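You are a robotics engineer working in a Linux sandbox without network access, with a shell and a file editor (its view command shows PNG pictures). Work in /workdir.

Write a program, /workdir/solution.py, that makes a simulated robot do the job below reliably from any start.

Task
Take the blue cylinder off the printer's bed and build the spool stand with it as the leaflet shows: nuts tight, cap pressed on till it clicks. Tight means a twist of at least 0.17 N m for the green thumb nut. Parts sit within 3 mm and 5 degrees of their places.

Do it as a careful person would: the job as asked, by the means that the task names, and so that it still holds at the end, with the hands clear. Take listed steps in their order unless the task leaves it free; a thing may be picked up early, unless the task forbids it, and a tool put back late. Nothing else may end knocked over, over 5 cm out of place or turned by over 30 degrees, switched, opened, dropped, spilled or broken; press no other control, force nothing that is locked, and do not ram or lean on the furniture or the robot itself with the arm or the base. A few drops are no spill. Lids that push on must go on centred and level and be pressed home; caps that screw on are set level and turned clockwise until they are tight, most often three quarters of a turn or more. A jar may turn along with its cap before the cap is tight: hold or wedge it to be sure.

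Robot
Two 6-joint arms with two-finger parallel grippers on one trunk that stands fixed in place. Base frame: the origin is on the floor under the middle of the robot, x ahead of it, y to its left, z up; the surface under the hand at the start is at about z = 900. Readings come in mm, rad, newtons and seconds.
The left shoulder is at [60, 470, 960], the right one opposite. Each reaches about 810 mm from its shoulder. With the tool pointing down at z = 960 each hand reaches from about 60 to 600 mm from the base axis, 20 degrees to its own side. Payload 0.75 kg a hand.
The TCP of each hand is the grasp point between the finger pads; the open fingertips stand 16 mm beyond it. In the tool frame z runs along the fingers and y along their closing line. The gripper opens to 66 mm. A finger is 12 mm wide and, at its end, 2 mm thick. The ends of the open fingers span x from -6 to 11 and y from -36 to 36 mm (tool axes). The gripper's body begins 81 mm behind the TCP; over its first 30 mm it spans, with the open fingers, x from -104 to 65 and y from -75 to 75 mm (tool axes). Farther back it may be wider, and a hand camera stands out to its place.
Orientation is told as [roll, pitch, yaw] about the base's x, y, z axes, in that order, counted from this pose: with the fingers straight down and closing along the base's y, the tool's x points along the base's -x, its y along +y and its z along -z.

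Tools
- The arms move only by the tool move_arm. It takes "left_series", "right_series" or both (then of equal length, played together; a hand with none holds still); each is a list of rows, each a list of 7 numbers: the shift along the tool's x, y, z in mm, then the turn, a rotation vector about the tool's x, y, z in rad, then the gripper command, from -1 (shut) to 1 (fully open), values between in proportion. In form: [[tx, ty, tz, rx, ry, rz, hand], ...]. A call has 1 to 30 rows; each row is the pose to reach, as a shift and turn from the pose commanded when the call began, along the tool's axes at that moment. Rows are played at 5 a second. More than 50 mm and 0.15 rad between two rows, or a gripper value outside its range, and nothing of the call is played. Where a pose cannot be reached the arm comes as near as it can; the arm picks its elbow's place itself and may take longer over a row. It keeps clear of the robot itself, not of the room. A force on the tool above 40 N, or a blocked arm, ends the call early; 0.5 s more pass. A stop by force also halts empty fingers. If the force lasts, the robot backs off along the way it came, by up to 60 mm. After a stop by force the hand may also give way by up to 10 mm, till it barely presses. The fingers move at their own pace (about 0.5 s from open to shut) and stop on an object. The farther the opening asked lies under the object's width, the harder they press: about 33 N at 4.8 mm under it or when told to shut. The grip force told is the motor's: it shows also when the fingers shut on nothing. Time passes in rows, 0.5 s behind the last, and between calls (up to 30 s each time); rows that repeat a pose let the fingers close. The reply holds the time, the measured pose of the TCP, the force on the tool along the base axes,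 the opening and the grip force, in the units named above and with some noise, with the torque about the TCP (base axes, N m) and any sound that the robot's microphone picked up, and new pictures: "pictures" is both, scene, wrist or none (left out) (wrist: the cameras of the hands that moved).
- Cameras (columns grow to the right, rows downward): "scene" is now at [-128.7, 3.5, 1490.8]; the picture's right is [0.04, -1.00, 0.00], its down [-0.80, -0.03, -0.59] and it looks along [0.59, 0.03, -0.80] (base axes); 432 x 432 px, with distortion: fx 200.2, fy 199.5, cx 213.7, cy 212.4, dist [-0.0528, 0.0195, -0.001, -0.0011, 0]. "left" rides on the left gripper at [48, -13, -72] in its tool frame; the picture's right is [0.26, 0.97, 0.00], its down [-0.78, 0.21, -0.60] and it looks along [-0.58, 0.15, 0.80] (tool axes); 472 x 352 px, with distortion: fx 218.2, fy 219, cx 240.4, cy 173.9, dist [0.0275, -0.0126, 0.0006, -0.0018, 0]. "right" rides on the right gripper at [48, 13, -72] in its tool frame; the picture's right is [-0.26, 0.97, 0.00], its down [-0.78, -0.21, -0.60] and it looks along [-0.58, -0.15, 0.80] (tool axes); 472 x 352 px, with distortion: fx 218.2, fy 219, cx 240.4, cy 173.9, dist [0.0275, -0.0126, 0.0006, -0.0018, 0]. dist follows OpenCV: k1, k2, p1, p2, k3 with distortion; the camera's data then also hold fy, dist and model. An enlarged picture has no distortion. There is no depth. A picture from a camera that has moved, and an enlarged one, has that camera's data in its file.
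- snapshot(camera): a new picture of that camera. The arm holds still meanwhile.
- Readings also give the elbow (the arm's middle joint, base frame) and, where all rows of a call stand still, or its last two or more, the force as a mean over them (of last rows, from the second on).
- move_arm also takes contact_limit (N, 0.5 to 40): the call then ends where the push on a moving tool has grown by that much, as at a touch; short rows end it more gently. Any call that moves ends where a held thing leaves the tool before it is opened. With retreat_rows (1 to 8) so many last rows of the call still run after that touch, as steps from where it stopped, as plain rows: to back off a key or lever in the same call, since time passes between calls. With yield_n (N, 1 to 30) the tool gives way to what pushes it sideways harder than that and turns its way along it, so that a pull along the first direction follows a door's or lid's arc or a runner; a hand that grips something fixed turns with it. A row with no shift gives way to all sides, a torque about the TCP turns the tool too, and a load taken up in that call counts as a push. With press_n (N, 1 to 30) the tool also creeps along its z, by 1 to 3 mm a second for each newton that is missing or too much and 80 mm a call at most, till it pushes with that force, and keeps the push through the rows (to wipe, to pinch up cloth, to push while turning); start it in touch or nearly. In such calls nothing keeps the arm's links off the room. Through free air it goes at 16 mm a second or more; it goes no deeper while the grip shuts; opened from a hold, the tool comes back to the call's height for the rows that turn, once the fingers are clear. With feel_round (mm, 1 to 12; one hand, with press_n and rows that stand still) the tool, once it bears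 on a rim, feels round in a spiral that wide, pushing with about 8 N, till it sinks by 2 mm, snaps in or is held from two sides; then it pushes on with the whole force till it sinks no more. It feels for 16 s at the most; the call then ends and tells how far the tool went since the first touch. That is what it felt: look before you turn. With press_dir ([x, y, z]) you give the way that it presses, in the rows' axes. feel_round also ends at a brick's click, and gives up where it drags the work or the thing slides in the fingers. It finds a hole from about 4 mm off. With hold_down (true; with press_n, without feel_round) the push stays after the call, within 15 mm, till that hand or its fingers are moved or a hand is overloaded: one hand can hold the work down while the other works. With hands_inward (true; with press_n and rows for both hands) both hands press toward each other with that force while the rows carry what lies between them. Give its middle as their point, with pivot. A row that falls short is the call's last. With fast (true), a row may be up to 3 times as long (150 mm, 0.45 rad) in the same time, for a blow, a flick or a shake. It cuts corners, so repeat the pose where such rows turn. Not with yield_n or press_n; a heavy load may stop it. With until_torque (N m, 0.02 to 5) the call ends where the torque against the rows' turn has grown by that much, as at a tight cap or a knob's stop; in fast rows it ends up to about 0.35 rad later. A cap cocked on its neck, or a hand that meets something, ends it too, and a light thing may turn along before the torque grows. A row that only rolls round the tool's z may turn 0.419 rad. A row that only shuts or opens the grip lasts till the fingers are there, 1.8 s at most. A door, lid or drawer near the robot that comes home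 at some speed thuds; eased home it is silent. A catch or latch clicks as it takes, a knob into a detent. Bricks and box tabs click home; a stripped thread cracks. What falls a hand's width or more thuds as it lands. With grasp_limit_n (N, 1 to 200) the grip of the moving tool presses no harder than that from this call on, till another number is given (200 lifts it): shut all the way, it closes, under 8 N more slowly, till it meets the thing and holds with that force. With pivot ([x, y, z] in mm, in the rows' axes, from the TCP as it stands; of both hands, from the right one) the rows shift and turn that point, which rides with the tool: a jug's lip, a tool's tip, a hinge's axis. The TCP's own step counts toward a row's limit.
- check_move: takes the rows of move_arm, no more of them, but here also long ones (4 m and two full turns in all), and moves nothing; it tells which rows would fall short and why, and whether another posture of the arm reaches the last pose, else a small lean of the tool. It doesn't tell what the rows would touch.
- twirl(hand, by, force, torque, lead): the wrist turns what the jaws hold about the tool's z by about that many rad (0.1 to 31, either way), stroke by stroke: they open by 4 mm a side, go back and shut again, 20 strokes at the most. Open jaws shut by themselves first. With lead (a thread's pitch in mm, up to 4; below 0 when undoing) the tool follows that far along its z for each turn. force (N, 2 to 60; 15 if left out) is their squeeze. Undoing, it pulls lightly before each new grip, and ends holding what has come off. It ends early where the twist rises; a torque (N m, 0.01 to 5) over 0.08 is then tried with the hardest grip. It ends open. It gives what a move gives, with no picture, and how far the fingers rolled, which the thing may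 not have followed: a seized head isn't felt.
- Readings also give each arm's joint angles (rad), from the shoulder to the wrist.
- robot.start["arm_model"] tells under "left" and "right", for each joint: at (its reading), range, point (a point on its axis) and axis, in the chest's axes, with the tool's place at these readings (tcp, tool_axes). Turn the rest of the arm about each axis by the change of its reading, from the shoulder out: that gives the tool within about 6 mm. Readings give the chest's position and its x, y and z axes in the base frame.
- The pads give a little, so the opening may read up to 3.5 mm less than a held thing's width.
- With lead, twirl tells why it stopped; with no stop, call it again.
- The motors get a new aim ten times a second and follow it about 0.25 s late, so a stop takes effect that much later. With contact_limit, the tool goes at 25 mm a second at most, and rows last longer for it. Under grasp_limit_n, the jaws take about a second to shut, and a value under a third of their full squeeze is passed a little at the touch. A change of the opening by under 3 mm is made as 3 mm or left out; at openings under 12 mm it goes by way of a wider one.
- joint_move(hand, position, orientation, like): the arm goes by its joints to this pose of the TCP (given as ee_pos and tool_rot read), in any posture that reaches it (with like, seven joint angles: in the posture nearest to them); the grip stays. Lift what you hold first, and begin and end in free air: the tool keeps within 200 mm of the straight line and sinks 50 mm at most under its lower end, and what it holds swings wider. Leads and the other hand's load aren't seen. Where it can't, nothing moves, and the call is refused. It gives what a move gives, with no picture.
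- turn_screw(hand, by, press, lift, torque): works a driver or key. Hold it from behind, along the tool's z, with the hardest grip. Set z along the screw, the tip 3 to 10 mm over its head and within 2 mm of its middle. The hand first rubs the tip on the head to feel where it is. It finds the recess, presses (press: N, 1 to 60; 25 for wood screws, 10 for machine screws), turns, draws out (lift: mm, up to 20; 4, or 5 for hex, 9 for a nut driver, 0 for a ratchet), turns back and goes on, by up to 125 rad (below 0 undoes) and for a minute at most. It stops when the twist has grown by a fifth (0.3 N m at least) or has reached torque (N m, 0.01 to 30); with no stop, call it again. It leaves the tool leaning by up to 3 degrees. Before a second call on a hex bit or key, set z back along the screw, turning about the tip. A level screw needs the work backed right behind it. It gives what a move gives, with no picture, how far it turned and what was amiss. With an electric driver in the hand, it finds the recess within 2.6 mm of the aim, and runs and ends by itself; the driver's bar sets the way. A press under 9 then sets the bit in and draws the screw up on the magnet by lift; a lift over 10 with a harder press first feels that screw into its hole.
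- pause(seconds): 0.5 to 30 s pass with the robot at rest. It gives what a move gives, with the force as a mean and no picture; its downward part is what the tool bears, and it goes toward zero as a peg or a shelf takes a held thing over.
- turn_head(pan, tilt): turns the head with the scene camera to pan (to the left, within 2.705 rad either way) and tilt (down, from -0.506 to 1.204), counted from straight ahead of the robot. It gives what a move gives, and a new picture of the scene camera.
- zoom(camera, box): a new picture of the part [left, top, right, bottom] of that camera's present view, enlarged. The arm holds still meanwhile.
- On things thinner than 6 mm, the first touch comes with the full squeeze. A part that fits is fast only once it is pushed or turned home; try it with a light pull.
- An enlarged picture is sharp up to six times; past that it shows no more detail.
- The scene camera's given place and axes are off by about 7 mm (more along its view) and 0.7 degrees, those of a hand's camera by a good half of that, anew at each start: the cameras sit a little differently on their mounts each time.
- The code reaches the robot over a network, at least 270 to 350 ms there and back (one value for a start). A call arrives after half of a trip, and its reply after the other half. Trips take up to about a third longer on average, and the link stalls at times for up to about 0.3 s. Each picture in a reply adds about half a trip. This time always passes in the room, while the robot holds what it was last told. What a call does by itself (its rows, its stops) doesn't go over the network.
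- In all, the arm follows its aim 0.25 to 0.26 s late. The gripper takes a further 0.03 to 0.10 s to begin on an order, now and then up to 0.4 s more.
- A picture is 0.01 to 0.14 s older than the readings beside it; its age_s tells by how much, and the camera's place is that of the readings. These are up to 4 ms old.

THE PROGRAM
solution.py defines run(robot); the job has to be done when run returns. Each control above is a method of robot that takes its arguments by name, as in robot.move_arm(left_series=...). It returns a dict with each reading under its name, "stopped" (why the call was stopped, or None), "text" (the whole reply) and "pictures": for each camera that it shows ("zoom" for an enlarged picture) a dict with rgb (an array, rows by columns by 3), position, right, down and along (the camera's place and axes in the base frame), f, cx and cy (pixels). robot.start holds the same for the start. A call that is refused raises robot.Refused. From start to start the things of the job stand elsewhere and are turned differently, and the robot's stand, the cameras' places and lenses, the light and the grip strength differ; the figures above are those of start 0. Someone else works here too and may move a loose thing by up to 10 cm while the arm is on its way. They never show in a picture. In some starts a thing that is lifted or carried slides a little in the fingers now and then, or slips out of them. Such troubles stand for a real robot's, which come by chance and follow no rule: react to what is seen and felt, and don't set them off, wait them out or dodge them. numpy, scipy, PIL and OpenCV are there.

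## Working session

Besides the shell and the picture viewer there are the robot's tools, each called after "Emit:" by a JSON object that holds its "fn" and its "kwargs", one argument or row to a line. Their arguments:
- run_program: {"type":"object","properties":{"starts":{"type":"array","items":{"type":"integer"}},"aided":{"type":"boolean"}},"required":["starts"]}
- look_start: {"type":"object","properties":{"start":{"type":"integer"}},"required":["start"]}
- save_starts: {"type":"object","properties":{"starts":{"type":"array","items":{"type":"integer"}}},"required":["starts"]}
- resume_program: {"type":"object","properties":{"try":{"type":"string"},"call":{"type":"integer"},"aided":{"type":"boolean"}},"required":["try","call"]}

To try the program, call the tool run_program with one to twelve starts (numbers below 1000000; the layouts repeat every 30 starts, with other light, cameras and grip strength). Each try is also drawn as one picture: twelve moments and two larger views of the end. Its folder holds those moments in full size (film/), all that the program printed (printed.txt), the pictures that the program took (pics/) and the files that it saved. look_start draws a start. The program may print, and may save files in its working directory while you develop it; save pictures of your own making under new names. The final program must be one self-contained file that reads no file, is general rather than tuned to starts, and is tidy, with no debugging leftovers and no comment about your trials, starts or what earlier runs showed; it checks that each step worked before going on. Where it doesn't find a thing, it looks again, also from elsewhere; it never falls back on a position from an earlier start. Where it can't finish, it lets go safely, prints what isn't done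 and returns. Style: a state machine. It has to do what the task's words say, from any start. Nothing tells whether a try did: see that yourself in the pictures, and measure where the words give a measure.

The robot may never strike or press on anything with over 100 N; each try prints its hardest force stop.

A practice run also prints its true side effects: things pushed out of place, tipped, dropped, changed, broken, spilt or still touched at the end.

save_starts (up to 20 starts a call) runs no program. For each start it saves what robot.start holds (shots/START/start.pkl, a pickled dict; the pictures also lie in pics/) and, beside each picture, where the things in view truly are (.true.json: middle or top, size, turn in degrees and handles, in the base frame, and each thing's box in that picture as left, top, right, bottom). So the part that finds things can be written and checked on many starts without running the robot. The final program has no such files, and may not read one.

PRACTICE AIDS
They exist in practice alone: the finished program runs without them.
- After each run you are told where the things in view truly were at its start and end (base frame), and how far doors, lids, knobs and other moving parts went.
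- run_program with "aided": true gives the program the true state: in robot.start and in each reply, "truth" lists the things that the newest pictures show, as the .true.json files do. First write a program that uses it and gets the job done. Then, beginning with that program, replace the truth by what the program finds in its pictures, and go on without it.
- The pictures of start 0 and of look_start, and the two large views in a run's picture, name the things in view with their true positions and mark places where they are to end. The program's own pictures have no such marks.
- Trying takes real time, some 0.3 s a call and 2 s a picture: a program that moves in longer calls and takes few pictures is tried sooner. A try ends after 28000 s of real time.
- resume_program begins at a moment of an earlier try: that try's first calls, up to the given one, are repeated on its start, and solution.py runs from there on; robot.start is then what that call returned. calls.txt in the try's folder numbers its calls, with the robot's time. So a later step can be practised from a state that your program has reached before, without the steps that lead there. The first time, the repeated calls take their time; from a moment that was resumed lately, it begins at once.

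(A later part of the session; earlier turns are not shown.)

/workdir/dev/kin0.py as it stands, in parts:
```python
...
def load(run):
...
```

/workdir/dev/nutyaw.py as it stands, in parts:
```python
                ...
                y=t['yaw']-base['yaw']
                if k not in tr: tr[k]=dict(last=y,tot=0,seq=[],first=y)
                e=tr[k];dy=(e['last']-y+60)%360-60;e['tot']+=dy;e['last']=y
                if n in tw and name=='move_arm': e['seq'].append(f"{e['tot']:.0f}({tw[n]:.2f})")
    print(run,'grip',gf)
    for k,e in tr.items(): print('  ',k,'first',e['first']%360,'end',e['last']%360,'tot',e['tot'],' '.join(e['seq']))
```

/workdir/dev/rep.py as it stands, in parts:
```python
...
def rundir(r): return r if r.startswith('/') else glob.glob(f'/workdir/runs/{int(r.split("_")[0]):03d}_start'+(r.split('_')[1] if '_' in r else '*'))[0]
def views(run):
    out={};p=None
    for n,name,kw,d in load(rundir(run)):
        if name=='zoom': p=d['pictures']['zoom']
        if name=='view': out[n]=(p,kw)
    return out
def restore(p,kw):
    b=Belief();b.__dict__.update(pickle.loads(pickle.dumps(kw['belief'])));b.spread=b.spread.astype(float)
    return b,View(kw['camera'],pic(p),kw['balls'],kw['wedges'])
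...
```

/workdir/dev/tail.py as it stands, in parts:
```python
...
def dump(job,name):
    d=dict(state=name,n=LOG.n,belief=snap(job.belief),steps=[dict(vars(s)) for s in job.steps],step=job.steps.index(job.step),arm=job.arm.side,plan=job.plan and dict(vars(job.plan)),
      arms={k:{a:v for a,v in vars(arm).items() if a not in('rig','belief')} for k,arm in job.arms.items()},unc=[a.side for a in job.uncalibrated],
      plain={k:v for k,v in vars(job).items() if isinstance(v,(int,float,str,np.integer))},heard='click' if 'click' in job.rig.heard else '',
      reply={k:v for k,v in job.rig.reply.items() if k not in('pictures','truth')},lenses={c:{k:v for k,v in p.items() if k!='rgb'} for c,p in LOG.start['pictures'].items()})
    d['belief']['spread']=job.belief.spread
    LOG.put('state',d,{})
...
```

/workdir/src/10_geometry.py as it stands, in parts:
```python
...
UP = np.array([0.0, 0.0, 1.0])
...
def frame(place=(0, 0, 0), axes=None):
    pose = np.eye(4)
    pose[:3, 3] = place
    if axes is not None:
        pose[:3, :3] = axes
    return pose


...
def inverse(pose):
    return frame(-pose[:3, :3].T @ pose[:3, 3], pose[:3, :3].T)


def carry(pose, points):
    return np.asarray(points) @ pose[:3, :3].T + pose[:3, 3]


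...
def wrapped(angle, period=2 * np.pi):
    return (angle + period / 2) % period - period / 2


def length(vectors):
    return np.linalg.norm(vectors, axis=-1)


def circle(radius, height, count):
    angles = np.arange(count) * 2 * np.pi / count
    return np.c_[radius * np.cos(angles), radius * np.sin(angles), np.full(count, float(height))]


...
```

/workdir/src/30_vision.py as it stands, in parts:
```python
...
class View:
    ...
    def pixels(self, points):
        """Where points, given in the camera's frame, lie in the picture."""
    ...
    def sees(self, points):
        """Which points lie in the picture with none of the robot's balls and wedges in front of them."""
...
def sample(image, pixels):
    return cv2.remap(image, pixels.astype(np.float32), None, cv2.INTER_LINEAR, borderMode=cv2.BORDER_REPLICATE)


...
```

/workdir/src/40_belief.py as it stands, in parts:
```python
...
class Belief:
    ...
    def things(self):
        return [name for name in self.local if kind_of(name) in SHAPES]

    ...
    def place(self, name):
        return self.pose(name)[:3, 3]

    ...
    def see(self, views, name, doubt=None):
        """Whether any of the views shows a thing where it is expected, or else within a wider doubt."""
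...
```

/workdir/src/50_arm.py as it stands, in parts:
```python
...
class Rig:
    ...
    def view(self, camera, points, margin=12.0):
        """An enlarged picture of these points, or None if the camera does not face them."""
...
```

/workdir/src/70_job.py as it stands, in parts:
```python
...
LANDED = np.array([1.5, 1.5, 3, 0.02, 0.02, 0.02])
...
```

View /tmp/m.png

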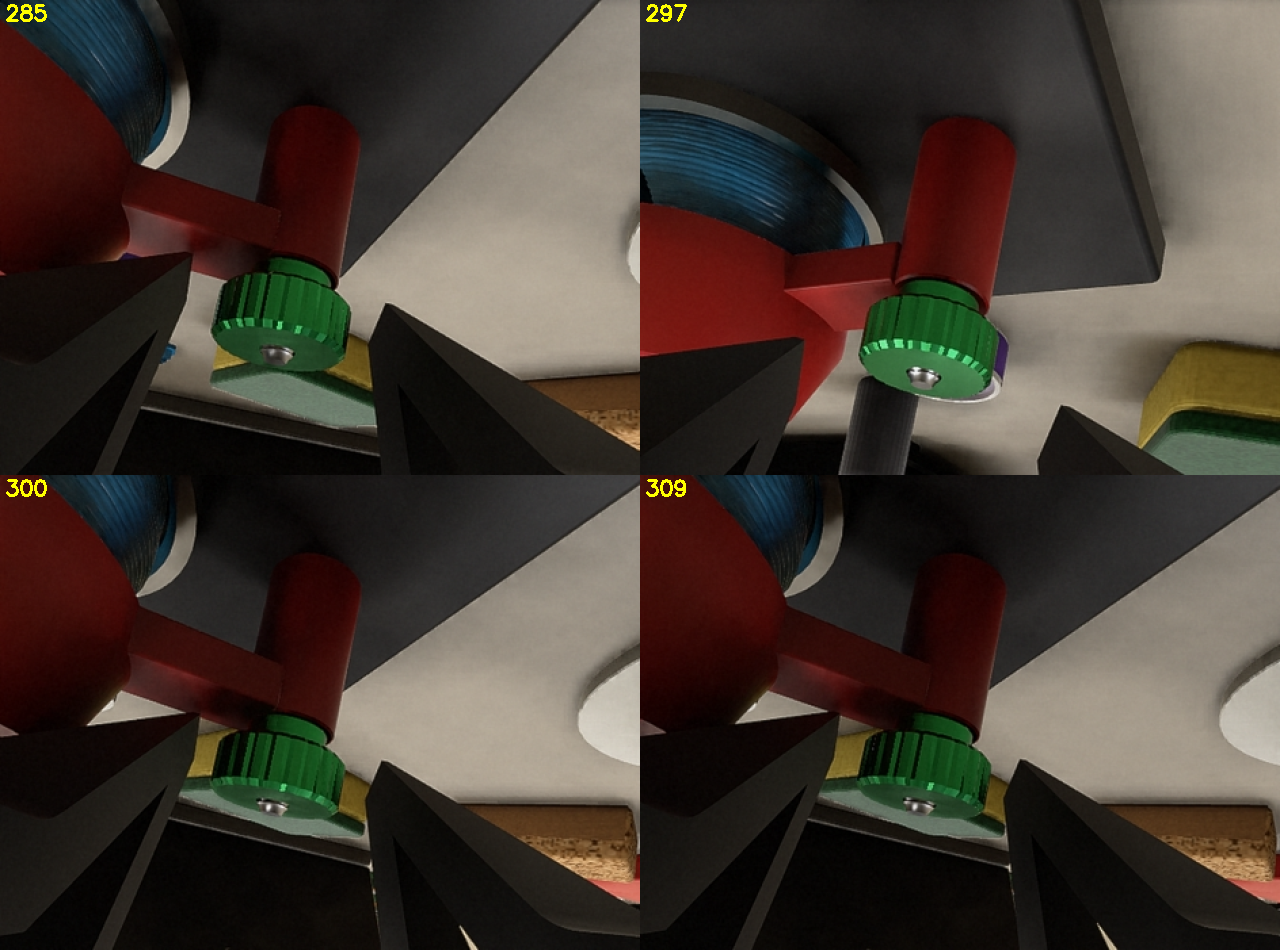

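```bash
cd /workdir && python3 - <<'E'
import re
s=open('dev/nutyaw.py').read()
s=s.replace("seq=[],first=y)","seq=[],first=y,lo=-1e9,hi=1e9,all=[])")
s=s.replace("                if n in tw and name=='move_arm':","                z=t['centre'][2];e['lo']=max(e['lo'],(z-.5-959.5)*360+e['tot']);e['hi']=min(e['hi'],(z+.5-959.5)*360+e['tot'] if e['tot']>60 else 1e9)\n                if dy: e['all'].append(int(dy))\n                if n in tw and name=='move_arm' and k==list(tr)[-1]:")
s=s.replace("'first',e['first']%360,'end',e['last']%360,","'offset',e['lo'],e['hi'],'first steps',e['all'][:5],")
open('dev/nutyaw.py','w').write(s)
E
python3 dev/nutyaw.py 019_start{0,3,12,21,1,7}
```

```text
019_start0 grip 33.8
   1 offset -45.0 1.0 first steps [157, 156, 152, 153, 153] tot 2203.0 1858(0.18) 1909(0.15) 1957(0.16) 2010(0.19) 2063(0.18) 2115(0.14) 2161(0.25) 2188(0.44) 2195(0.23) 2200(0.35) 2203(0.41) 2203(0.45)
   -1 offset -22.0 -12.0 first steps [128, 128, 129, 1, 130] tot 2196.0 1937(0.01) 1989(0.04) 2042(0.04) 2094(0.02) 2148(0.00) 2186(0.15) 2195(0.26) 2196(0.26)
019_start3 grip 33.8
   1 offset -33.0 5.0 first steps [108, 1, 100, 108, 97] tot 2213.0 1858(0.01) 1913(0.03) 1968(0.01) 2022(0.05) 2073(0.05) 2127(0.02) 2179(0.19) 2208(0.21) 2214(0.35)
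   -1 offset -25.0 -1.0 first steps [131, 1, 126, 127, 130] tot 2200.0 1930(0.08) 1980(0.11) 2032(0.11) 2084(0.12) 2134(0.09) 2185(0.35) 2195(0.19) 2196(0.19) 2196(0.21) 2197(0.22) 2197(0.23) 2197(0.22) 2198(0.23) 2198(0.23) 2198(0.24) 2199(0.21) 2199(0.26) 2199(0.08) 2199(0.23) 2199(0.27) 2200(0.31)
019_start12 grip 20.8
   -1 offset -38.0 4.0 first steps [129, 123, 125, 125, 132] tot 2198.0 1752(0.02) 1804(0.07) 1856(0.06) 1910(0.09) 1966(0.09) 2018(0.12) 2066(0.10) 2121(0.06) 2171(0.13) 2187(0.04) 2194(0.10) 2196(0.12) 2196(0.10) 2197(0.15) 2197(0.14) 2198(0.16) 2199(0.12) 2199(0.06) 2199(0.23) 2199(0.17) 2199(0.27) 2199(0.28)
   1 offset -17.0 -10.0 first steps [53, 1, 51, 50, 50] tot 2221.0 1874(0.25) 1919(0.17) 1974(0.14) 2026(0.20) 2070(0.18) 2123(0.21) 2170(0.25) 2210(0.37) 2214(0.36) 2219(0.31) 2219(0.19) 2220(0.25) 2220(0.19) 2221(0.21) 2221(0.24) 2222(0.19) 2222(0.31) 2222(0.11) 2222(0.30) 2222(0.28) 2222(0.38)
019_start21 grip 33.7
   -1 offset -24.0 8.0 first steps [114, 110, 112, 114, 115] tot 2192.0 1922(0.06) 1974(0.08) 2024(0.05) 2075(0.10) 2128(0.10) 2172(0.10) 2191(0.34) 2191(0.34) 2192(0.30)
   1 offset -14.0 -1.0 first steps [95, 97, 1, 95, 1] tot 2239.0 1734(0.04) 1786(0.09) 1837(0.04) 1892(0.08) 1944(0.09) 1999(0.06) 2049(0.07) 2102(0.07) 2159(0.11) 2191(0.38) 2207(0.11) 2208(0.14) 2208(0.16) 2209(0.17) 2209(0.14) 2210(0.22) 2210(0.21) 2210(-0.02) 2211(0.28) 2218(0.16) 2240(0.27)
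019_start1 grip 33.8
   -1 offset -30.0 -4.0 first steps [135, 139, 1, 135, 142] tot 2193.0 1796(0.05) 1848(0.03) 1903(0.06) 1957(0.01) 2010(0.07) 2060(0.05) 2114(0.05) 2168(0.16) 2193(0.27) 2193(0.30)
   1 offset -17.0 9.0 first steps [112, 117, 1, 113, 112] tot 2197.0 2030(0.04) 2085(0.07) 2136(0.07) 2182(0.30) 2197(0.28) 2197(0.28)
019_start7 grip 33.6
   -1 offset -21.0 9.0 first steps [113, 110, 116, 117, 1] tot 2193.0 2034(0.04) 2085(0.05) 2138(0.07) 2184(0.20) 2192(0.30) 2194(0.34)
   1 offset -18.0 15.0 first steps [102, 111, 102, 106, 1] tot 2196.0 1877(0.01) 1930(0.06) 1986(0.06) 2038(0.08) 2089(0.08) 2141(0.09) 2189(0.28) 2195(0.40) 2196(0.48)
```

```bash
cd /workdir && cat dev/core.py dev/rep.py dev/st.py dev/resume.py; cat src/30_vision.py
```

```text
import glob,pickle,json,sys,time
for _f in sorted(glob.glob('/workdir/src/*.py')): exec(compile(open(_f).read(),_f,'exec'))
from kin0 import load,pic
from mont import mont
np.set_printoptions(precision=1,suppress=True,linewidth=200)
TN={'base':'spool stand base','cylinder':'blue cylinder','clamp':'cone clamp','bearing':'platter bearing','platter':'spool platter','nut':'green thumb nut','cap':'end cap','leaflet':'spool stand leaflet','printer':'open glue pot'}
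def given(p): return frame(p['position'],Rotation.from_matrix(np.array([p['right'],p['down'],p['along']]).T).as_matrix())
def draw(b,v,names=None,sc=2):
    im=cv2.resize(v.rgb[...,::-1],None,fx=sc,fy=sc,interpolation=cv2.INTER_CUBIC)
    for n in names or b.things():
        o=Outline(v,shape_of(n),b.relative(n,v.camera)[0],b.others_in(v,n,b.place(n)))
        for x,y in ((o.pixels+.5)*sc-.5).astype(int): im[y:y+2,x:x+2]=(255,255,0)
    return im
"""python3 rep.py RUN call[:name,name] ... -> /tmp/m.png ; prior in magenta, fit in cyan"""
from core import *
def rundir(r): return r if r.startswith('/') else glob.glob(f'/workdir/runs/{int(r.split("_")[0]):03d}_start'+(r.split('_')[1] if '_' in r else '*'))[0]
def views(run):
    out={};p=None
    for n,name,kw,d in load(rundir(run)):
        if name=='zoom': p=d['pictures']['zoom']
        if name=='view': out[n]=(p,kw)
    return out
def restore(p,kw):
    b=Belief();b.__dict__.update(pickle.loads(pickle.dumps(kw['belief'])));b.spread=b.spread.astype(float)
    return b,View(kw['camera'],pic(p),kw['balls'],kw['wedges'])
def dots(im,v,b,n,pose,col,sc):
    o=Outline(v,shape_of(n),pose,b.others_in(v,n,b.place(n)))
    for x,y in ((o.pixels+.5)*sc-.5).round().astype(int): im[y:y+1+(sc>1),x:x+1+(sc>1)]=col
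if __name__=='__main__':
    import os
    sc=float(os.environ.get('SC',1.3));V=views(sys.argv[1]);ims=[]
    for a in sys.argv[2:]:
        n,*names=a.split(':');b,v=restore(*V[int(n)])
        im=cv2.resize(v.rgb[...,::-1],None,fx=sc,fy=sc,interpolation=cv2.INTER_CUBIC)
        for m in (names[0].replace('_',' ').split(',') if names else []):
            dots(im,v,b,m,b.relative(m,v.camera)[0],(255,0,255),sc)
            f=b.match(v,m);dots(im,v,b,m,f.pose,(255,255,0),sc)
            print(n,m,b.accept(v,m,f),round(f.quality,2),round(f.share,2),round(f.contrast,1),b.place(m))
        cv2.putText(im,n,(2,14),0,.5,(0,255,255));ims.append(im)
    mont(ims,'/tmp/m.png',min(len(ims),int(os.environ.get('COLS',2))))
from rep import *
class FakeRobot:
    class Refused(Exception): pass
def job_at(run,n,k=0):
    d=[kw for m,name,kw,_ in load(rundir(run)) if name=='state' and m==n][k]
    r=FakeRobot();r.start=dict(d['reply'],pictures={k:dict(p,rgb=np.zeros((432,432,3) if k=='scene' else (352,472,3),np.uint8)) for k,p in d['lenses'].items()})
    j=Job(r);vars(j.belief).update(d['belief']);vars(j).update(d['plain'])
    for s,v in zip(j.steps,d['steps']): vars(s).update({k:v[k] for k in('part','placed','done')})
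    for k,v in d['arms'].items(): vars(j.arms[k]).update(v)
    j.step,j.arm,j.plan,j.uncalibrated=j.steps[d['step']],j.arms[d['arm']],d['plan'] and Plan(**d['plan']),[j.arms[k] for k in d['unc']]
    return j
"""python3 dev/resume.py RUN call -> builds solution.py that resumes at the last state entered at that call"""
import os;os.chdir('/workdir/dev')
from rep import *
import base64,zlib
d=[kw for n,name,kw,_ in load(rundir(sys.argv[1])) if name=='state' and n==int(sys.argv[2])][int(sys.argv[3]) if len(sys.argv)>3 else 0]
open('/tmp/blob.py','w').write('BLOB="'+base64.b64encode(zlib.compress(pickle.dumps(d))).decode()+'"\n')
print(d['state'],d['steps'][d['step']]['words']);os.system('/workdir/build.sh dev/tail.py /tmp/blob.py')
# ---------------------------------------------------------------- pictures

class View:
    """One picture, split into channels that each bring out a kind of part."""

    def __init__(self, camera, picture, balls=np.zeros((0, 4)), wedges=()):
        self.camera, self.rgb = camera, picture["rgb"]
        self.size = np.array(self.rgb.shape[1::-1])
        self.focal = np.array([picture["f"], picture.get("fy", picture["f"])])
        self.centre = np.array([picture["cx"], picture["cy"]])
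        self.distortion = picture.get("dist", np.zeros(5))
        self.balls, self.wedges = balls, wedges
        image = cv2.GaussianBlur(self.rgb.astype(np.float32), (0, 0), 0.7)
        pale = image[(image.min(2) > 0.62 * image.max(2)) & (image.min(2) > 50) & (image.max(2) < 245)]
        if len(pale) > 500:
            image /= np.median(pale / pale.mean(1, keepdims=True), axis=0)
        red, green, blue = image.transpose(2, 0, 1)
        self.channels = {"grey": (red + green + blue) / 3, "red": red - green, "blue": blue - red,
                         "green": green - (red + blue) / 2}

    def pixels(self, points):
        """Where points, given in the camera's frame, lie in the picture."""
        depth = np.maximum(points[..., 2], 1.0)
        x, y = points[..., 0] / depth, points[..., 1] / depth
        k1, k2, p1, p2 = self.distortion[:4]
        square = np.minimum(x * x + y * y, 3)
        bulge = 1 + k1 * square + k2 * square ** 2 + 2 * np.clip(p1 * y + p2 * x, -0.02, 0.02)
        return np.stack([x * bulge + p2 * square, y * bulge + p1 * square], -1) * self.focal + self.centre

    def shows(self, pixels):
        return ((pixels > 3) & (pixels < self.size - 4)).all(-1)

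    def sees(self, points):
        """Which points lie in the picture with none of the robot's balls and wedges in front of them."""
        free = self.shows(self.pixels(points)) & (points[:, 2] > 15)
        shares = np.clip(points @ self.balls[:, :3].T / length(points)[:, None] ** 2, 0, 1)
        free &= (length(shares[..., None] * points[:, None] - self.balls[:, :3]) > self.balls[:, 3]).all(1)
        for faces in self.wedges:
            rates = points @ faces[:, :3].T + 1e-9
            shares = faces[:, 3] / rates
            free &= np.where(rates < 0, shares, 0).max(1) >= np.where(rates > 0, shares, 1).min(1).clip(max=1)
        return free

    def slopes(self, pose, points):
        """How the pixels of a body's points move with each part of its twist."""
        here = self.pixels(carry(pose, points))
        return np.stack([self.pixels(carry(pose @ from_twist(step), points)) - here
                         for step in np.eye(6) * 1e-4], -1) / 1e-4


def sample(image, pixels):
    return cv2.remap(image, pixels.astype(np.float32), None, cv2.INTER_LINEAR, borderMode=cv2.BORDER_REPLICATE)


class Outline:
    """The edges of a shape that a view should show, with the shape at a pose in the camera's frame."""

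    SIGHT_STEPS = np.r_[np.arange(1.5, 16, 1.0), np.arange(16, 170, 2.5)][:, None]

    def __init__(self, view, shape, pose, others):
        eye = inverse(pose)[:3, 3]
        rows = [np.c_[points, np.broadcast_to(along, points.shape), np.broadcast_to(out, points.shape),
                      np.full(len(points), step)]
                for solid in shape.solids for points, along, out, step in solid.outline(eye)]
        rows = np.vstack(rows + [np.zeros((0, 10))])
        self.whole = len(rows)
        rows = rows[view.sees(carry(pose, rows[:, :3]))]
        sight = (eye - rows[:, :3]) / length(eye - rows[:, :3])[:, None]
        rays = (rows[:, :3] + 0.3 * (rows[:, 6:9] + UP * (rows[:, 8:9] >= 0)))[:, None] \
            + sight[:, None] * np.minimum(self.SIGHT_STEPS, length(eye - rows[:, :3])[:, None, None])
        free = np.ones(len(rows), bool)
        for other, where in [(shape, pose)] + others:
            local = carry(inverse(where) @ pose, rays)
            for solid in other.solids:
                free &= ~solid.holds(local).any(1)
        rows = rows[free]
        self.points, self.steps = rows[:, :3], rows[:, 9]
        self.pixels = view.pixels(carry(pose, self.points))
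        along, out = (view.pixels(carry(pose, self.points + 0.1 * rows[:, k:k + 3])) - self.pixels for k in (3, 6))
        self.along = along / np.maximum(length(along), 1e-9)[:, None]
        across = self.along[:, ::-1] * (-1, 1)
        self.across = across * np.sign((across * out).sum(1))[:, None]

    def signed(self, slopes):
        return np.where(self.steps[:, None] == 0, abs(slopes), slopes * self.steps[:, None])

    def best_shift(self, image, spread):
        """The shift in the picture, within about this covariance, that puts most of it on edges."""
        reach = min(3 * np.sqrt(np.linalg.eigvalsh(spread)[1]), 120)
        stride = max(1.5, reach / 30)
        line = np.arange(-np.ceil(reach / stride), np.ceil(reach / stride) + 1) * stride
        shifts = np.stack(np.meshgrid(line, line), -1).reshape(-1, 2)
        image = cv2.GaussianBlur(image, (0, 0), stride * 0.6)
        ahead, behind = (sample(image, (self.pixels + s * self.across)[:, None] + shifts) for s in (stride, -stride))
        score = np.sqrt(np.clip(self.signed(ahead - behind), 0, 50)).mean(0)
        score *= 1 - 0.015 * (shifts @ np.linalg.inv(spread) * shifts).sum(1)
        return shifts[score.argmax()]

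    def nearest_edges(self, view, channel, pixels, reach, grain):
        """For each point the pixel of the edge across it, whether there is one, and its strength."""
        offsets = np.arange(-reach - 1, reach + 1.01, 0.5)

        def steps(image, span):
            ahead, behind = (sum(sample(image, (pixels + k * self.along)[:, None]
                                        + self.across[:, None] * (offsets + shift)[:, None]) for k in (-1, 0, 1))
                             for shift in (span, -span))
            return (ahead - behind) / 3

        slopes = self.signed(steps(view.channels[channel], 0.5))
        if channel == "grey":
            slopes -= self.signed(steps(view.channels[channel], 4)).clip(0) / 8
        else:
            hue = np.clip(self.signed(steps(view.channels[channel], 5 * grain)) / 25, 0, 1)
            slopes = hue * np.hypot(slopes.clip(0), steps(view.channels["grey"], 0.5))
        before, here, after = slopes[:, :-2], slopes[:, 1:-1], slopes[:, 2:]
        peaks = (here >= before) & (here > after) & (here > 2.2)
        score = peaks * np.sqrt(abs(here)) * np.exp(-0.5 * (offsets[1:-1] / reach) ** 2)
        best = np.arange(len(score)), score.argmax(1)
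        fine = 0.25 * (before - after)[best] / np.minimum((before - 2 * here + after)[best], -1e-3)
        found = score[best] > 0
        return pixels + self.across * (found * (offsets[1:-1][best[1]] + fine))[:, None], found, here[best]


@dataclass
class Fit:
    """A shape's pose in the camera's frame, with what the picture alone says about it."""
    pose: np.ndarray
    quality: float = 0.0
    share: float = 0.0
    contrast: float = 0.0
    information: np.ndarray = None
    pull: np.ndarray = None

    @property
    def good(self):
        return self.quality > 0.6 and self.contrast > 4.5


def fit_shape(view, shape, guess, spread, others=()):
    """Moves a shape from a guess with this covariance until its outline lies on the picture's edges."""
    image, pose, firmness = view.channels[shape.channel], guess, np.linalg.inv(spread)
    outline = Outline(view, shape, pose, list(others))
    if len(outline.points) < 12:
        return Fit(pose)
    middle = outline.points.mean(0, keepdims=True) * (UP if shape.round else 1)
    scale = view.focal[0] / length(carry(pose, middle))[0]
    slopes = view.slopes(pose, middle)[0]
    blur = slopes @ spread @ slopes.T + np.eye(2)
    if np.trace(blur) > 8:
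        pose = pose @ from_twist(spread @ slopes.T @ np.linalg.solve(blur, outline.best_shift(image, blur)))
    grain = np.hypot(0.3, 0.12 * scale)
    reaches = [36, 30, 24, 20] * int(np.trace(blur) > (25 * grain) ** 2) + [16, 10, 6, 4]
    for stage, reach in enumerate(np.ceil(np.array(reaches) * grain)):
        if stage % 2 == 0:
            outline = Outline(view, shape, pose, list(others))
        if len(outline.points) < 12:
            return Fit(pose)
        edges, found, strength = outline.nearest_edges(
            view, shape.channel, view.pixels(carry(pose, outline.points)), reach, grain)
        slopes = np.einsum("nk,nkj->nj", outline.across, view.slopes(pose, outline.points))
        slopes[:, 5] *= not shape.round
        for _ in range(5):
            misses = ((edges - view.pixels(carry(pose, outline.points))) * outline.across).sum(1)
            weights = found / (1 + (3 * misses / reach) ** 2) ** 2 * min(0.3, 16 / len(found)) / grain ** 2
            information, pull = slopes.T @ (slopes * weights[:, None]), slopes.T @ (weights * misses)
            step = np.linalg.solve(information + firmness, pull + firmness @ to_twist(inverse(pose) @ guess))
            pose = pose @ from_twist(step)
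    on_edge = found & (abs(misses) < 2.6 * grain)
    contrast = float(np.median(strength[on_edge])) if on_edge.any() else 0.0
    return Fit(pose, on_edge.mean(), len(found) / outline.whole, contrast, information, pull - information @ step)


def candidates(view, camera, shape, level, region, count):
    """Upright poses on a level, within a region (low and high corner), where a shape's marks show best."""
    to_camera, image = inverse(camera), view.channels[shape.channel]
    pad = int(max(abs(points[:, :2]).max() for points in shape.marks)) + 1
    low, size = np.array(region[0], int), (np.array(region[1]) - region[0]).astype(int)
    grid = np.stack(np.meshgrid(*(np.arange(-pad, n + pad) for n in size), indexing="ij"), -1) + low
    flat = (grid @ to_camera[:3, :2].T + to_camera[:3, 3]).astype(np.float32)
    layers = {}

    def shade(point):
        x, y, z = np.round(point + (pad, pad, level)).astype(int)
        if z not in layers:
            pixels = view.pixels(flat + to_camera[:3, 2] * z)
            layers[z] = np.where(view.shows(pixels), sample(image, pixels), np.nan)
        return layers[z][x:x + size[0], y:y + size[1]]

    score = sum(np.nan_to_num(np.tanh((shade(a) - shade(b)) / 35)) for a, b in zip(*shape.marks)) / len(shape.marks[0])
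    for _ in range(count):
        x, y = np.unravel_index(score.argmax(), score.shape)
        if score[x, y] < 0.2:
            return
        score[max(x - 15, 0):x + 16, max(y - 15, 0):y + 16] = 0
        yield best_heading(view, camera, shape, frame((*(low + (x, y)), level)))


def best_heading(view, camera, shape, pose):
    """The pose, turned by up to a right angle so that the shape's heading marks show best."""
    if not shape.heading_marks:
        return pose
    poses = [pose @ turned(z=heading) for heading in np.radians(np.arange(-90, 90, 3))]
    strong, weak = (sample(view.channels[shape.channel],
                           np.array([view.pixels(carry(inverse(camera) @ pose, points)) for pose in poses]))
                    for points in shape.heading_marks)
    return poses[np.tanh((strong - weak) / 60).sum(1).argmax()]
```

```bash
cd /workdir && cat src/20_shapes.py
```

```text
# ---------------------------------------------------------------- shapes
# Each solid gives its outline as seen from an eye: points, tangents, outward normals and the
# sign of the step in the picture's channel on the way out (0: either).

class Lathe:
    """A turned solid; its profile (radius, height) runs outwards, upwards and back inwards."""

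    def __init__(self, profile, x=0.0, step=-1, skip=()):
        self.profile, self.origin = np.array(profile, float), np.array([x, 0.0, 0.0])
        self.step, self.skip = step, skip
        self.runs = np.roll(self.profile, -1, 0) - self.profile
        self.normals = self.runs[:, ::-1] * (1, -1) / length(self.runs)[:, None]
        cells = np.round((self.profile + (0, 1)) * 5).astype(np.int32)
        self.section = cv2.fillPoly(np.zeros(cells.max(0)[::-1] + 2, np.uint8), [cells], 1)

    def holds(self, points):
        rows = np.clip((points[..., 2] + 1.1) * 5, 0, self.section.shape[0] - 1)
        radius = np.hypot(points[..., 0] - self.origin[0], points[..., 1])
        columns = np.minimum((radius + 0.1) * 5, self.section.shape[1] - 1)
        return self.section[rows.astype(int), columns.astype(int)] > 0

    def outline(self, eye):
        eye = eye - self.origin
        for i, (radius, height) in enumerate(self.profile):
            before, after, run = self.normals[i - 1], self.normals[i], self.runs[i]
            if radius > 0 and i not in self.skip and before[0] * after[1] > before[1] * after[0]:
                out = circle(1, 0, int(20 + 2.2 * radius))
                points = out * radius + UP * height
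                faces = [((eye - points) * (out * n[0] + UP * n[1])).sum(1) > 0 for n in (before, after)]
                points, out = points[faces[0] != faces[1]], out[faces[0] != faces[1]]
                mean = (before + after) / length(before + after)
                yield points + self.origin, np.cross(UP, out), out * mean[0] + UP * mean[1], self.step
            if radius > 0 and after[0] > 0.1:
                cosine = (radius - (eye[2] - height) * after[1] / after[0]) / max(length(eye[:2]), 1e-6)
                count = max(1, int(length(run) / (1.2 if radius < 13 else 2.5)))
                shares = (np.arange(count)[:, None] + 0.5) / count
                for sign in (-1, 1) if abs(cosine) < 1 else ():
                    out = turned(z=bearing_of(eye) + sign * np.arccos(cosine))[:3, 0]
                    along = out * run[0] + UP * run[1]
                    yield (self.origin + out * radius + UP * height + shares * along, along / length(along),
                           out * after[0] + UP * after[1], self.step)


class Block:
    """A box; with no step it only hides what lies behind it."""

    def __init__(self, low, high, step=-1, pose=np.eye(4)):
        self.ends, self.step, self.pose = np.array([low, high], float), step, pose

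    def holds(self, points):
        points = carry(inverse(self.pose), points)
        return ((points > self.ends[0]) & (points < self.ends[1])).all(-1)

    def distance(self, points):
        beyond = abs(carry(inverse(self.pose), points) - self.ends.mean(0)) - (self.ends[1] - self.ends[0]) / 2
        return length(np.maximum(beyond, 0)) + np.minimum(beyond.max(-1), 0)

    def skin(self):
        return carry(self.pose, list(itertools.product(*self.ends.T)))

    def outline(self, eye):
        axes = self.pose[:3, :3].T
        for a, i, j in itertools.product(range(3), (0, 1), (0, 1)) if self.step is not None else ():
            b, c = (a + 1) % 3, (a + 2) % 3
            along = np.arange(self.ends[0, a] + 2, self.ends[1, a] - 1.5, 3.5)
            points = np.zeros((len(along), 3))
            points[:, a], points[:, b], points[:, c] = along, self.ends[i, b], self.ends[j, c]
            points = carry(self.pose, points)
            one, other = axes[b] * (2 * i - 1), axes[c] * (2 * j - 1)
            rim = ((eye - points) @ one > 0) != ((eye - points) @ other > 0)
            yield points[rim], axes[a], (one + other) / np.sqrt(2), self.step


class Rim:
    """A circle on a flat face, across which the shade changes."""

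    def __init__(self, radius, height, step, pose=np.eye(4)):
        count = int(20 + 2 * radius)
        self.points = carry(pose, circle(radius, height, count))
        self.out, self.axis, self.step = circle(1, 0, count) @ pose[:3, :3].T, pose[:3, 2], step

    def holds(self, points):
        return np.zeros(points.shape[:-1], bool)

    def outline(self, eye):
        sight = eye - self.points
        seen = sight @ self.axis > 0.12 * length(sight)
        yield self.points[seen], np.cross(self.axis, self.out[seen]), self.out[seen], self.step


class Drum:
    """A plain cylinder to keep clear of."""

    def __init__(self, radius, low, high, x=0.0):
        self.radius, self.low, self.high, self.x = radius, low, high, x

    def distance(self, points):
        out = np.hypot(points[..., 0] - self.x, points[..., 1]) - self.radius
        over = np.maximum(points[..., 2] - self.high, self.low - points[..., 2])
        return np.hypot(np.maximum(out, 0), np.maximum(over, 0)) + np.minimum(np.maximum(out, over), 0)

    def skin(self):
        heights = np.linspace(self.low, self.high, 2 + int((self.high - self.low) / 25))
        return np.vstack([circle(self.radius, z, int(6 + self.radius / 3)) for z in heights]) + (self.x, 0, 0)


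@dataclass
class Shape:
    channel: str
    solids: list
    bulk: list
    marks: tuple = ()
    heading_marks: tuple = ()

    def __post_init__(self):
        self.skin = np.vstack([solid.skin() for solid in self.bulk])
        self.round = not any(isinstance(solid, Block) for solid in self.solids)


def ring_marks(*pairs):
    """Pairs of circles (radius, height); the channel is stronger on the first than on the second."""
    return tuple(np.vstack([circle(*pair[k], 16) for pair in pairs]) for k in (0, 1))


STUD_X, STUD_TOP, PLATE_TOP, RING_TOP = 62.0, 63.0, 14.0, 19.0
POST_HEIGHT, CYLINDER_HEIGHT, CAP_HEIGHT, BED_HEIGHT = 32.0, 136.0, 21.0, 93.0
PLATE_EDGE = np.array([(x, y * 55, 8) for x in range(-75, 76, 25) for y in (-1, 1)]
                      + [(x * 90, y, 8) for x in (-1, 1) for y in range(-40, 41, 20)], float)
CLAMP_SPINE = np.array([(x * sign, 0, 31) for x in (40, 46, 52, 68) for sign in (-1, 1)] * 2, float)
SHAFT_SPINE = np.array([(0, 0, z) for z in range(55, 130, 10)] * 2, float)
ACROSS = np.repeat([(0, 1.0, 0), (0, -1.0, 0)], 8, axis=0)
SHEET = frame((0, 0, 3)) @ turned(y=-1.06)
PANEL = SHEET @ frame((46.5, 0, 0))
LABEL = np.array([(0, y, 386) for y in (-125, -110, -90, 90, 110, 125)], float)

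SHAPES = {
    "base": Shape(
        "grey", [Block((-89.7, -54.5, 2.3), (89.7, 54.5, 12.9), 1), Rim(33, 18.6, 1), Rim(36.7, 18.6, -1)]
        + [Lathe([(0, 36), (2.85, 36), (2.85, 61.6), (1.5, 63), (0, 63)], x, 0, (1,)) for x in (-STUD_X, STUD_X)],
        [Block((-90, -55, 0), (90, 55, PLATE_TOP)), Drum(37, 0, 19)]
        + [Drum(3, 0, STUD_TOP, x) for x in (-STUD_X, STUD_X)],
        ring_marks(((34.8, 18.6), (26, 18.6)), ((34.8, 18.6), (43, 18.6))),
        (PLATE_EDGE * (1.14, 1.22, 1), PLATE_EDGE * (0.92, 0.86, 1))),
    "cylinder": Shape(
        "blue", [Lathe([(0, 0), (30.5, 0), (31, 0.5), (31, 10.5), (15.1, 47.3), (15, 130), (10, 136), (0, 136)])],
        [Drum(31, 0, 22), Drum(24, 22, 42), Drum(15, 42, CYLINDER_HEIGHT)],
        (np.vstack([SHAFT_SPINE, circle(25, 3, 16)[4:13], (0, 0, 128)]),
         np.vstack([SHAFT_SPINE + 22 * ACROSS, circle(39, 0, 16)[4:13], (0, 0, 150)]))),
    "clamp": Shape(
        "red", [Lathe([(29, 22.7), (31.1, 22.7), (31.1, 33.6), (23.2, 50), (16, 50), (16, 48)]),
                Block((29, -8.9, 24.3), (55, 8.9, 31.8)), Block((-55, -8.9, 24.3), (-29, 8.9, 31.8))]
        + [Lathe([(0, 0), (9.2, 0), (9.2, 31.5), (8.5, 32.2), (0, 32.2)], x) for x in (-STUD_X, STUD_X)],
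        [Drum(31, 23, 40), Drum(26, 40, 50)] + [Drum(9.5, 0, POST_HEIGHT, x) for x in (-62, 62)]
        + [Drum(10, 25, POST_HEIGHT, x) for x in (-49, -37, 37, 49)],
        ring_marks(((19.5, 50), (54, 35)), ((26, 42), (54, 35))),
        (CLAMP_SPINE, CLAMP_SPINE + 28 * ACROSS)),
    "nut": Shape(
        "green", [Lathe([(0, 0), (7.8, 0), (7.8, 4.6), (11.5, 4.6), (12.3, 5.4), (12.3, 13.1), (10.4, 15), (0, 15)]),
                  Rim(3.3, 15, 1)],
        [Drum(12.5, 0, 15)], ring_marks(((8, 15), (24, 8)))),
    "bearing": Shape(
        "grey", [Lathe([(16.5, 0), (27.3, 0), (27.3, 12), (16.5, 12)], step=0, skip=range(4)),
                 Rim(16.7, 12, 0), Rim(19.5, 12, -1), Rim(24.3, 12, 1), Rim(27.2, 12, 0)],
        [Drum(27.5, 0, 12)], ring_marks(((18, 12), (21.9, 12)), ((25.9, 12), (21.9, 12)))),
    "platter": Shape(
        "grey", [Lathe([(16.2, 0), (50, 0), (50, 4), (25, 4), (25, 52), (16.2, 52)], step=0, skip=range(6)),
                 Rim(16.2, 52, 1), Rim(24.7, 52, -1), Rim(50, 4, -1)],
        [Drum(50, 0, 4), Drum(25, 4, 52)],
        ring_marks(((20.5, 52), (13, 52)), ((22, 52), (8, 52)), ((45, 4), (56, 2)))),
    "cap": Shape(
        "red", [Lathe([(0, 0), (21.1, 0), (21.1, 17.8), (18, 21.1), (0, 21.1)])],
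        [Drum(21, 0, 21)], ring_marks(((15, 21), (36, 10)), ((6, 21), (36, 10)))),
    "leaflet": Shape(
        "grey", [Block((-34.3, -56, 0), (34.3, 56, 0.1), 1, PANEL), Rim(31.1, 0.2, -1, PANEL),
                 Block((0, -78, -4), (299, 342, -1), None, SHEET)],
        [Block((-3, -79, -6), (302, 343, 2), pose=SHEET), Block((0, -79, 0), (193, 343, 4))],
        (carry(PANEL, circle(23, 0, 16)[[1, 3, 5, 7, 9, 11, 13, 15] * 2]),
         carry(PANEL, [(x, y, 0) for x in (-27, -18, 18, 27) for y in (-48, -38, 38, 48)]))),
    "printer": Shape(
        "grey", [Block((0, -130.5, 376), (0.1, 130.5, 396))],
        [Block((-6, 125, 0), (130, 180, 430)), Block((-22, -400, 0), (150, -187, 430)),
         Block((-6, -190, 345), (130, 130, 430)), Block((10, -190, 272), (130, 80, 350)),
         Block((-45, -122, 0), (160, 62, 92)), Block((-73, -92, 0), (0, 33, 68)), Block((-6, -190, 0), (130, 130, 60))],
        (np.vstack([LABEL, LABEL, LABEL[[0, 5] * 3]]),
         np.vstack([LABEL + 16 * UP, LABEL - 16 * UP, LABEL[[0, 5] * 3] * (1, 1.1, 1)]))),
}


def kind_of(name):
    return name.split()[0]


def shape_of(name):
    return SHAPES[kind_of(name)]
```

```bash
cd /workdir/dev && cat > knurl.py <<'E'
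from rep import *
def phase(view,pose,N,hs=(7,9,11)):
    out=circle(1,0,360)
    eye=inverse(pose)[:3,3];w=(out[:,:2]@eye[:2]/length(eye[:2])-0.5).clip(0)
    tot=0;den=0
    for h in hs:
        pts=carry(pose,out*12.1+UP*h)
        g=np.log(sample(view.channels['grey'],view.pixels(pts)[None])[0]+5)
        ww=w*view.sees(pts)
        g=(g-np.average(g,weights=ww+1e-9))*ww
        tot+=np.fft.rfft(g);den+=ww.sum()
    return tot/den
data=[]
for run in sys.argv[1:]:
    L=load(rundir(run));V=views(run);truth=None;TR={}
    for n,name,kw,d in L:
        if d.get('truth'): truth=d['truth']
        TR[n]=truth
    calls=[int(l.split()[0]) for l in open(rundir(run)+'/trace.txt') if len(l.split())>2 and l.split()[2]=='gap']
    print(run)
    for n in calls:
        b,v=restore(*V[n])
        nut=min([k for k in b.things() if 'nut' in k],key=lambda k:length(b.place(k)-b.place(v.camera.split()[0])))
        b.see([v],'base');b.see([v],'clamp');b.see([v],nut,LANDED)
        t=min([t for t in TR[n] if 'nut' in t['name']],key=lambda t:length(t['centre']-b.place(nut)))
        pose=inverse(b.pose(v.camera))@frame(b.place(nut))
        F=phase(v,pose,24);N=15+abs(F[15:50]).argmax()
        data.append((run,n,t['yaw'],F))
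        print(f"{n}:N{N} a{abs(F[N]):.2f} {wrapped(np.degrees(-np.angle(F[24]))/24-t['yaw'],15):.1f}",end=' | ')
    print()
pickle.dump(data,open('/tmp/kn.pkl','wb'))
E
python3 knurl.py 19_{0,3,12,21,1,7}
```

```text
19_0
108:N26 a0.03 -3.8 | 111:N30 a0.03 -6.8 | 120:N30 a0.02 7.4 | 129:N25 a0.03 5.3 | 138:N26 a0.02 5.2 | 163:N25 a0.02 7.1 | 197:N23 a0.02 6.5 | 200:N25 a0.09 3.7 | 211:N25 a0.09 4.3 | 222:N24 a0.10 4.4 | 233:N25 a0.09 4.2 | 250:N24 a0.10 4.1 | 
19_3
105:N27 a0.04 4.3 | 108:N24 a0.07 3.4 | 121:N24 a0.07 4.3 | 134:N24 a0.07 2.9 | 147:N24 a0.09 3.2 | 170:N26 a0.08 2.6 | 200:N26 a0.05 -6.6 | 203:N26 a0.04 3.5 | 214:N26 a0.04 3.4 | 225:N26 a0.04 3.4 | 236:N26 a0.05 4.4 | 271:N26 a0.06 4.5 | 284:N26 a0.08 -4.9 | 287:N26 a0.05 4.4 | 296:N26 a0.06 4.7 | 
19_12
118:N27 a0.03 -2.2 | 121:N26 a0.11 7.0 | 132:N26 a0.10 6.4 | 144:N26 a0.11 6.6 | 153:N26 a0.12 6.0 | 188:N26 a0.13 -7.5 | 200:N27 a0.09 6.3 | 203:N25 a0.07 3.9 | 214:N25 a0.06 3.2 | 249:N27 a0.08 -5.0 | 252:N26 a0.11 6.2 | 279:N26 a0.10 6.1 | 306:N26 a0.11 6.4 | 329:N26 a0.09 5.2 | 364:N26 a0.09 6.2 | 377:N27 a0.08 3.3 | 380:N27 a0.11 5.5 | 397:N27 a0.12 5.7 | 
19_21
111:N24 a0.02 -5.4 | 114:N26 a0.03 4.4 | 127:N27 a0.02 3.3 | 141:N26 a0.02 6.0 | 151:N27 a0.02 5.8 | 154:N26 a0.04 6.9 | 173:N26 a0.04 7.1 | 205:N25 a0.03 5.4 | 208:N24 a0.09 3.0 | 223:N24 a0.10 3.1 | 238:N25 a0.08 3.2 | 250:N25 a0.10 3.8 | 285:N25 a0.08 4.6 | 297:N31 a0.03 5.3 | 300:N24 a0.11 5.0 | 309:N25 a0.11 3.6 | 
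19_1
119:N27 a0.06 5.2 | 122:N25 a0.09 2.4 | 131:N24 a0.07 3.1 | 140:N24 a0.07 3.6 | 149:N24 a0.07 3.4 | 152:N24 a0.07 3.5 | 173:N24 a0.08 2.4 | 204:N46 a0.05 -6.5 | 207:N26 a0.01 -7.0 | 221:N26 a0.02 6.0 | 238:N27 a0.02 6.8 | 250:N27 a0.02 7.2 | 254:N27 a0.03 6.1 | 268:N27 a0.03 -6.7 | 
19_7
110:N24 a0.03 4.9 | 113:N24 a0.08 3.7 | 126:N25 a0.08 3.8 | 139:N25 a0.07 4.4 | 152:N25 a0.08 3.4 | 165:N24 a0.08 3.9 | 195:N24 a0.02 -6.5 | 198:N29 a0.03 7.3 | 211:N29 a0.02 -7.0 | 224:N15 a0.02 7.4 | 237:N30 a0.02 5.8 | 256:N29 a0.02 7.2 | 
```

```bash
cd /workdir && python3 - <<'E'
import pickle
d=pickle.load(open('shots/12/start.pkl','rb'));print(list(d));print(d['text'][:200])
E
for s in 0 3 12 21 1 7; do echo $s $(grep -E " grip . 0 " runs/019_start$s/trace.txt | awk '{printf "%s:%s/%s ",$4,$7,$8}'); done; awk '$1>=55 && $1<=84' runs/019_start12/trace.txt | cut -c1-150
```

```text
['stopped', 'text', 'time_s', 'left_ee_pos', 'left_tool_rot', 'left_ft_force', 'left_wrist_torque', 'left_opening', 'left_gripper_force', 'left_joint angles', 'left_elbow', 'right_ee_pos', 'right_tool_rot', 'right_ft_force', 'right_wrist_torque', 'right_opening', 'right_gripper_force', 'right_joint angles', 'right_elbow', 'chest position', 'chest axes', 'head pan, tilt', 'pictures', 'arm_model']
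time_s: 0.0
left_ee_pos: [287.7, 42.0, 1113.8]
left_tool_rot: [0.012, 0.005, -0.002]
left_ft_force: [-0.1, 0.0, -0.8]
left_wrist_torque: [0.02, 0.0, 0.04]
left_opening: 65.9
left_gripper_force: 0.1
le
0 r:28.8/33.7 r:17.8/33.1 r:23.3/33.1 l:23.9/33.0 r:53.5/33.0 l:48.5/32.6 l:40.3/32.7
3 r:29.0/32.6 r:17.8/32.8 l:23.4/33.3 r:23.8/32.3 r:53.9/33.1 r:49.0/33.6 l:40.6/33.4
12 r:29.8/19.9 r:18.2/20.0 l:24.0/20.2 r:23.4/19.5 r:53.4/20.4 l:49.3/19.4 l:40.6/20.4
21 r:29.0/33.2 r:18.0/32.8 r:23.8/33.0 l:23.2/32.4 r:53.6/32.4 l:48.7/33.0 r:40.9/33.5
1 r:29.6/33.2 r:18.0/32.5 l:23.2/33.0 r:23.2/33.1 l:54.2/32.9 l:48.4/32.4 l:40.6/32.6
7 r:29.2/32.6 r:17.7/33.4 l:23.5/32.8 r:23.7/33.4 r:53.8/33.2 l:48.1/32.6 l:40.2/33.1
  56  112.7   see s base ok q0.88 s0.65 c24 e[-0.2  2.5  0.4] tilt0/0
  56  112.7   see r base ok q0.85 s0.13 c37 e[-0.3  2.6  0.4] tilt0/0
  56  112.7   see s cylinder ok q0.80 s0.85 c32 e[-1.6  2.8  2.2] tilt1/0
  56  112.7   see r cylinder ok q1.00 s0.59 c35 e[ 0.7  2.7 -0.1] tilt0/0
  56  112.7 STATE choose cylinder in the ring  real223
  56  112.7 STATE take clamp on the studs right clamp cost4.7 lean0.65 h28 hd0 sw0.00 real223
  57  118.5   go r [ 367.7 -308.7  979.4] miss[-1.1  0.6  1.9] dq[ 2 -6 -2  6  6 -4] F[-2  0  4] Tz-0.03 o40.0
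  58  118.5   see r clamp ok q0.84 s0.55 c25 e[0.6 3.4 0. ] tilt0/0
  59  120.9   go r [ 392.8 -298.9  945.5] miss[0.  0.1 0.1] dq[ 0 -1  2 -1 -5 -2] F[-6 -2  1] Tz-0.1 o40.0
  60  120.9   see r clamp ok q0.84 s0.51 c24 e[0.8 2.9 0. ] tilt0/0
  61  122.7   go r [ 405.4 -294.6  927.9] miss[ 0.4 -0.3  0.7] dq[-1  0 -3  6  5 -6] F[-6 -3  0] Tz-0.09 o40.0
  62  124.1   grip r 0 -> 18.2 20.0
  63  125.9   go r [ 406.8 -294.9  963.2] miss[0.3 1.  0.3] dq[ -1   1  -3  12   0 -18] F[ 0  2 -6] Tz0.08 o17.9
  64  125.9   see r clamp NO q0.53 s0.21 c24 e[-2.   0.4 19.4] tilt0/13
  64  125.9   see r clamp NO q0.25 s0.25 c23 e[-2.   0.4 19.4] tilt0/13
  64  125.9 STATE bring clamp on the studs  real243
  65  132.5   go r [ 357.3  -19.6 1080.1] miss[-0.1 -2.3  3.2] dq[ -1 -10   6  -2   0  -1] F[-1 -9 -6] Tz0.16 o17.9
  65  132.5 STATE fit clamp on the studs  real254
  67  132.5   see r clamp NO q0.49 s0.22 c27 e[-3.6 -0.1 20.4] tilt0/14
  67  132.5   see s clamp NO q0.00 s0.00 c0 e[-3.6 -0.1 20.4] tilt0/14
  67  132.5   see r clamp ok q0.78 s0.20 c31 e[-2.4  2.4 -0.7] tilt15/14
  67  132.5   see s clamp NO q0.00 s0.00 c0 e[-2.4  2.4 -0.7] tilt15/14
  67  132.5   see r base ok q0.99 s0.29 c31 e[-0.3  2.5  0.3] tilt0/0
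  67  132.5   see s base ok q0.95 s0.58 c24 e[-0.3  2.3  0.4] tilt0/0
  67  132.5   see r cylinder ok q0.65 s0.58 c33 e[ 0.6  2.5 -0. ] tilt0/0
  67  132.5   see s cylinder ok q0.86 s0.38 c32 e[ 0.6  2.6 -0. ] tilt0/0
  67  132.5 SETBACK the part and the stand are far out of line
  67  132.5 STATE recover clamp on the studs  real258
  67  132.5 STATE choose clamp on the studs  real258
  67  132.5 STATE bring clamp on the studs  real258
  68  135.1   go r [ 357.2  -21.8 1086.1] miss[-0.1  1.  -1.4] dq[ 0  1  3  2 -6  6] F[ -4 -11  -6] Tz0.11 o17.9
  69  136.9   go r [ 352.5  -20.4 1083.7] miss[ 0.3 -0.2 -0.6] dq[-2  2 -4  9  3 -4] F[ 4 12  2] Tz-0.2 o17.9
  69  136.9 STATE fit clamp on the studs  real264
  71  136.9   see r clamp ok q0.76 s0.21 c32 e[-1.7  4.3 -1.6] tilt1/1
  71  136.9   see s clamp ok q0.80 s0.05 c24 e[-1.   2.4 -1.1] tilt1/1
  71  136.9   see r base ok q1.00 s0.10 c31 e[-0.   2.3  0.3] tilt0/0
  71  136.9   see s base ok q0.95 s0.33 c23 e[-0.1  2.2  0.4] tilt0/0
  71  136.9   see r cylinder ok q0.82 s0.42 c30 e[0.4 2.5 0.1] tilt0/0
  71  136.9   see s cylinder NO q0.56 s0.14 c21 e[0.4 2.5 0.1] tilt0/0
  72  139.7   go r [ 352.1  -20.2 1069.3] miss[ 0.6 -0.4 -1.8] dq[-2  3  0  2  1 -1] F[1 1 4] Tz-0.17 o17.9
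  73  141.7   go r [ 352.2  -20.3 1001.3] miss[-0.  -1.3 -1.2] dq[ 0 -1  5 -2  1  4] F[1 1 3] Tz-0.17 o17.9
  75  141.7   see r clamp ok q0.79 s0.21 c27 e[-1.   3.  -1.3] tilt1/2
  75  141.7   see s clamp ok q1.00 s0.04 c23 e[-1.   3.1 -1.3] tilt1/2
  75  141.7   see r base ok q0.89 s0.55 c27 e[0.7 2.  0.4] tilt0/0
  75  141.7   see s base ok q0.88 s0.09 c19 e[0.2 2.3 0.3] tilt0/0
  75  141.7   see r cylinder ok q0.71 s0.60 c30 e[0.8 2.6 0.1] tilt0/0
  75  141.7   see s cylinder NO q0.00 s0.00 c0 e[0.8 2.6 0.1] tilt0/0
  76  144.2   go r [352.8 -20.4 999.6] miss[1.7 0.8 1.2] dq[-4  0 -4  0 -5 -6] F[-2 -7 -2] Tz-0.12 o17.9
  77  145.4   go r [352.8 -20.4 999.6] miss[0.4 0.  0.2] dq[ 0  0  0 -2  0 -1] F[4 8 0] Tz0.12 o17.9
  78  147.4   go r [352.8 -20.4 987.6] miss[-0.3  0.2  5.3] dq[ 3 -8  0 -8  2  4] F[-2 -3  7] Tz0.01 o17.9
  79  150.6   go r [352.7 -20.3 987.6] miss[-1.2 -0.4  0.3] dq[ 2 -3  4 -1  0  5] F[ 3 11 -1] Tz0.11 o17.9
  80  152.8   go r [352.7 -20.3 976.6] miss[-1.4 -0.1 -0.3] dq[ 3 -1  5 -5  1  2] F[0 2 3] Tz-0.24 o17.9
  81  154.2   go r [352.7 -20.3 965.6] miss[-1.2  0.  -0.8] dq[ 4  2  1 -5  6  6] F[-1  1  4] Tz-0.24 o17.9
  82  155.7   go r [352.7 -20.3 954.6] miss[-0.9 -0.1 -0.6] dq[ 4  3 -1 -3  8  6] F[-2  1  3] Tz-0.3 o17.9
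  83  157.1   go r [352.7 -20.3 943.7] miss[-0.8  0.   2.1] dq[ 2 -4 -1  4  3  2] F[-4  0  7] Tz-0.46 o17.9
  83  157.1   lowered 14.0 of 14.0
  84  158.5   grip r 30.9 -> 31.0 0.2
```

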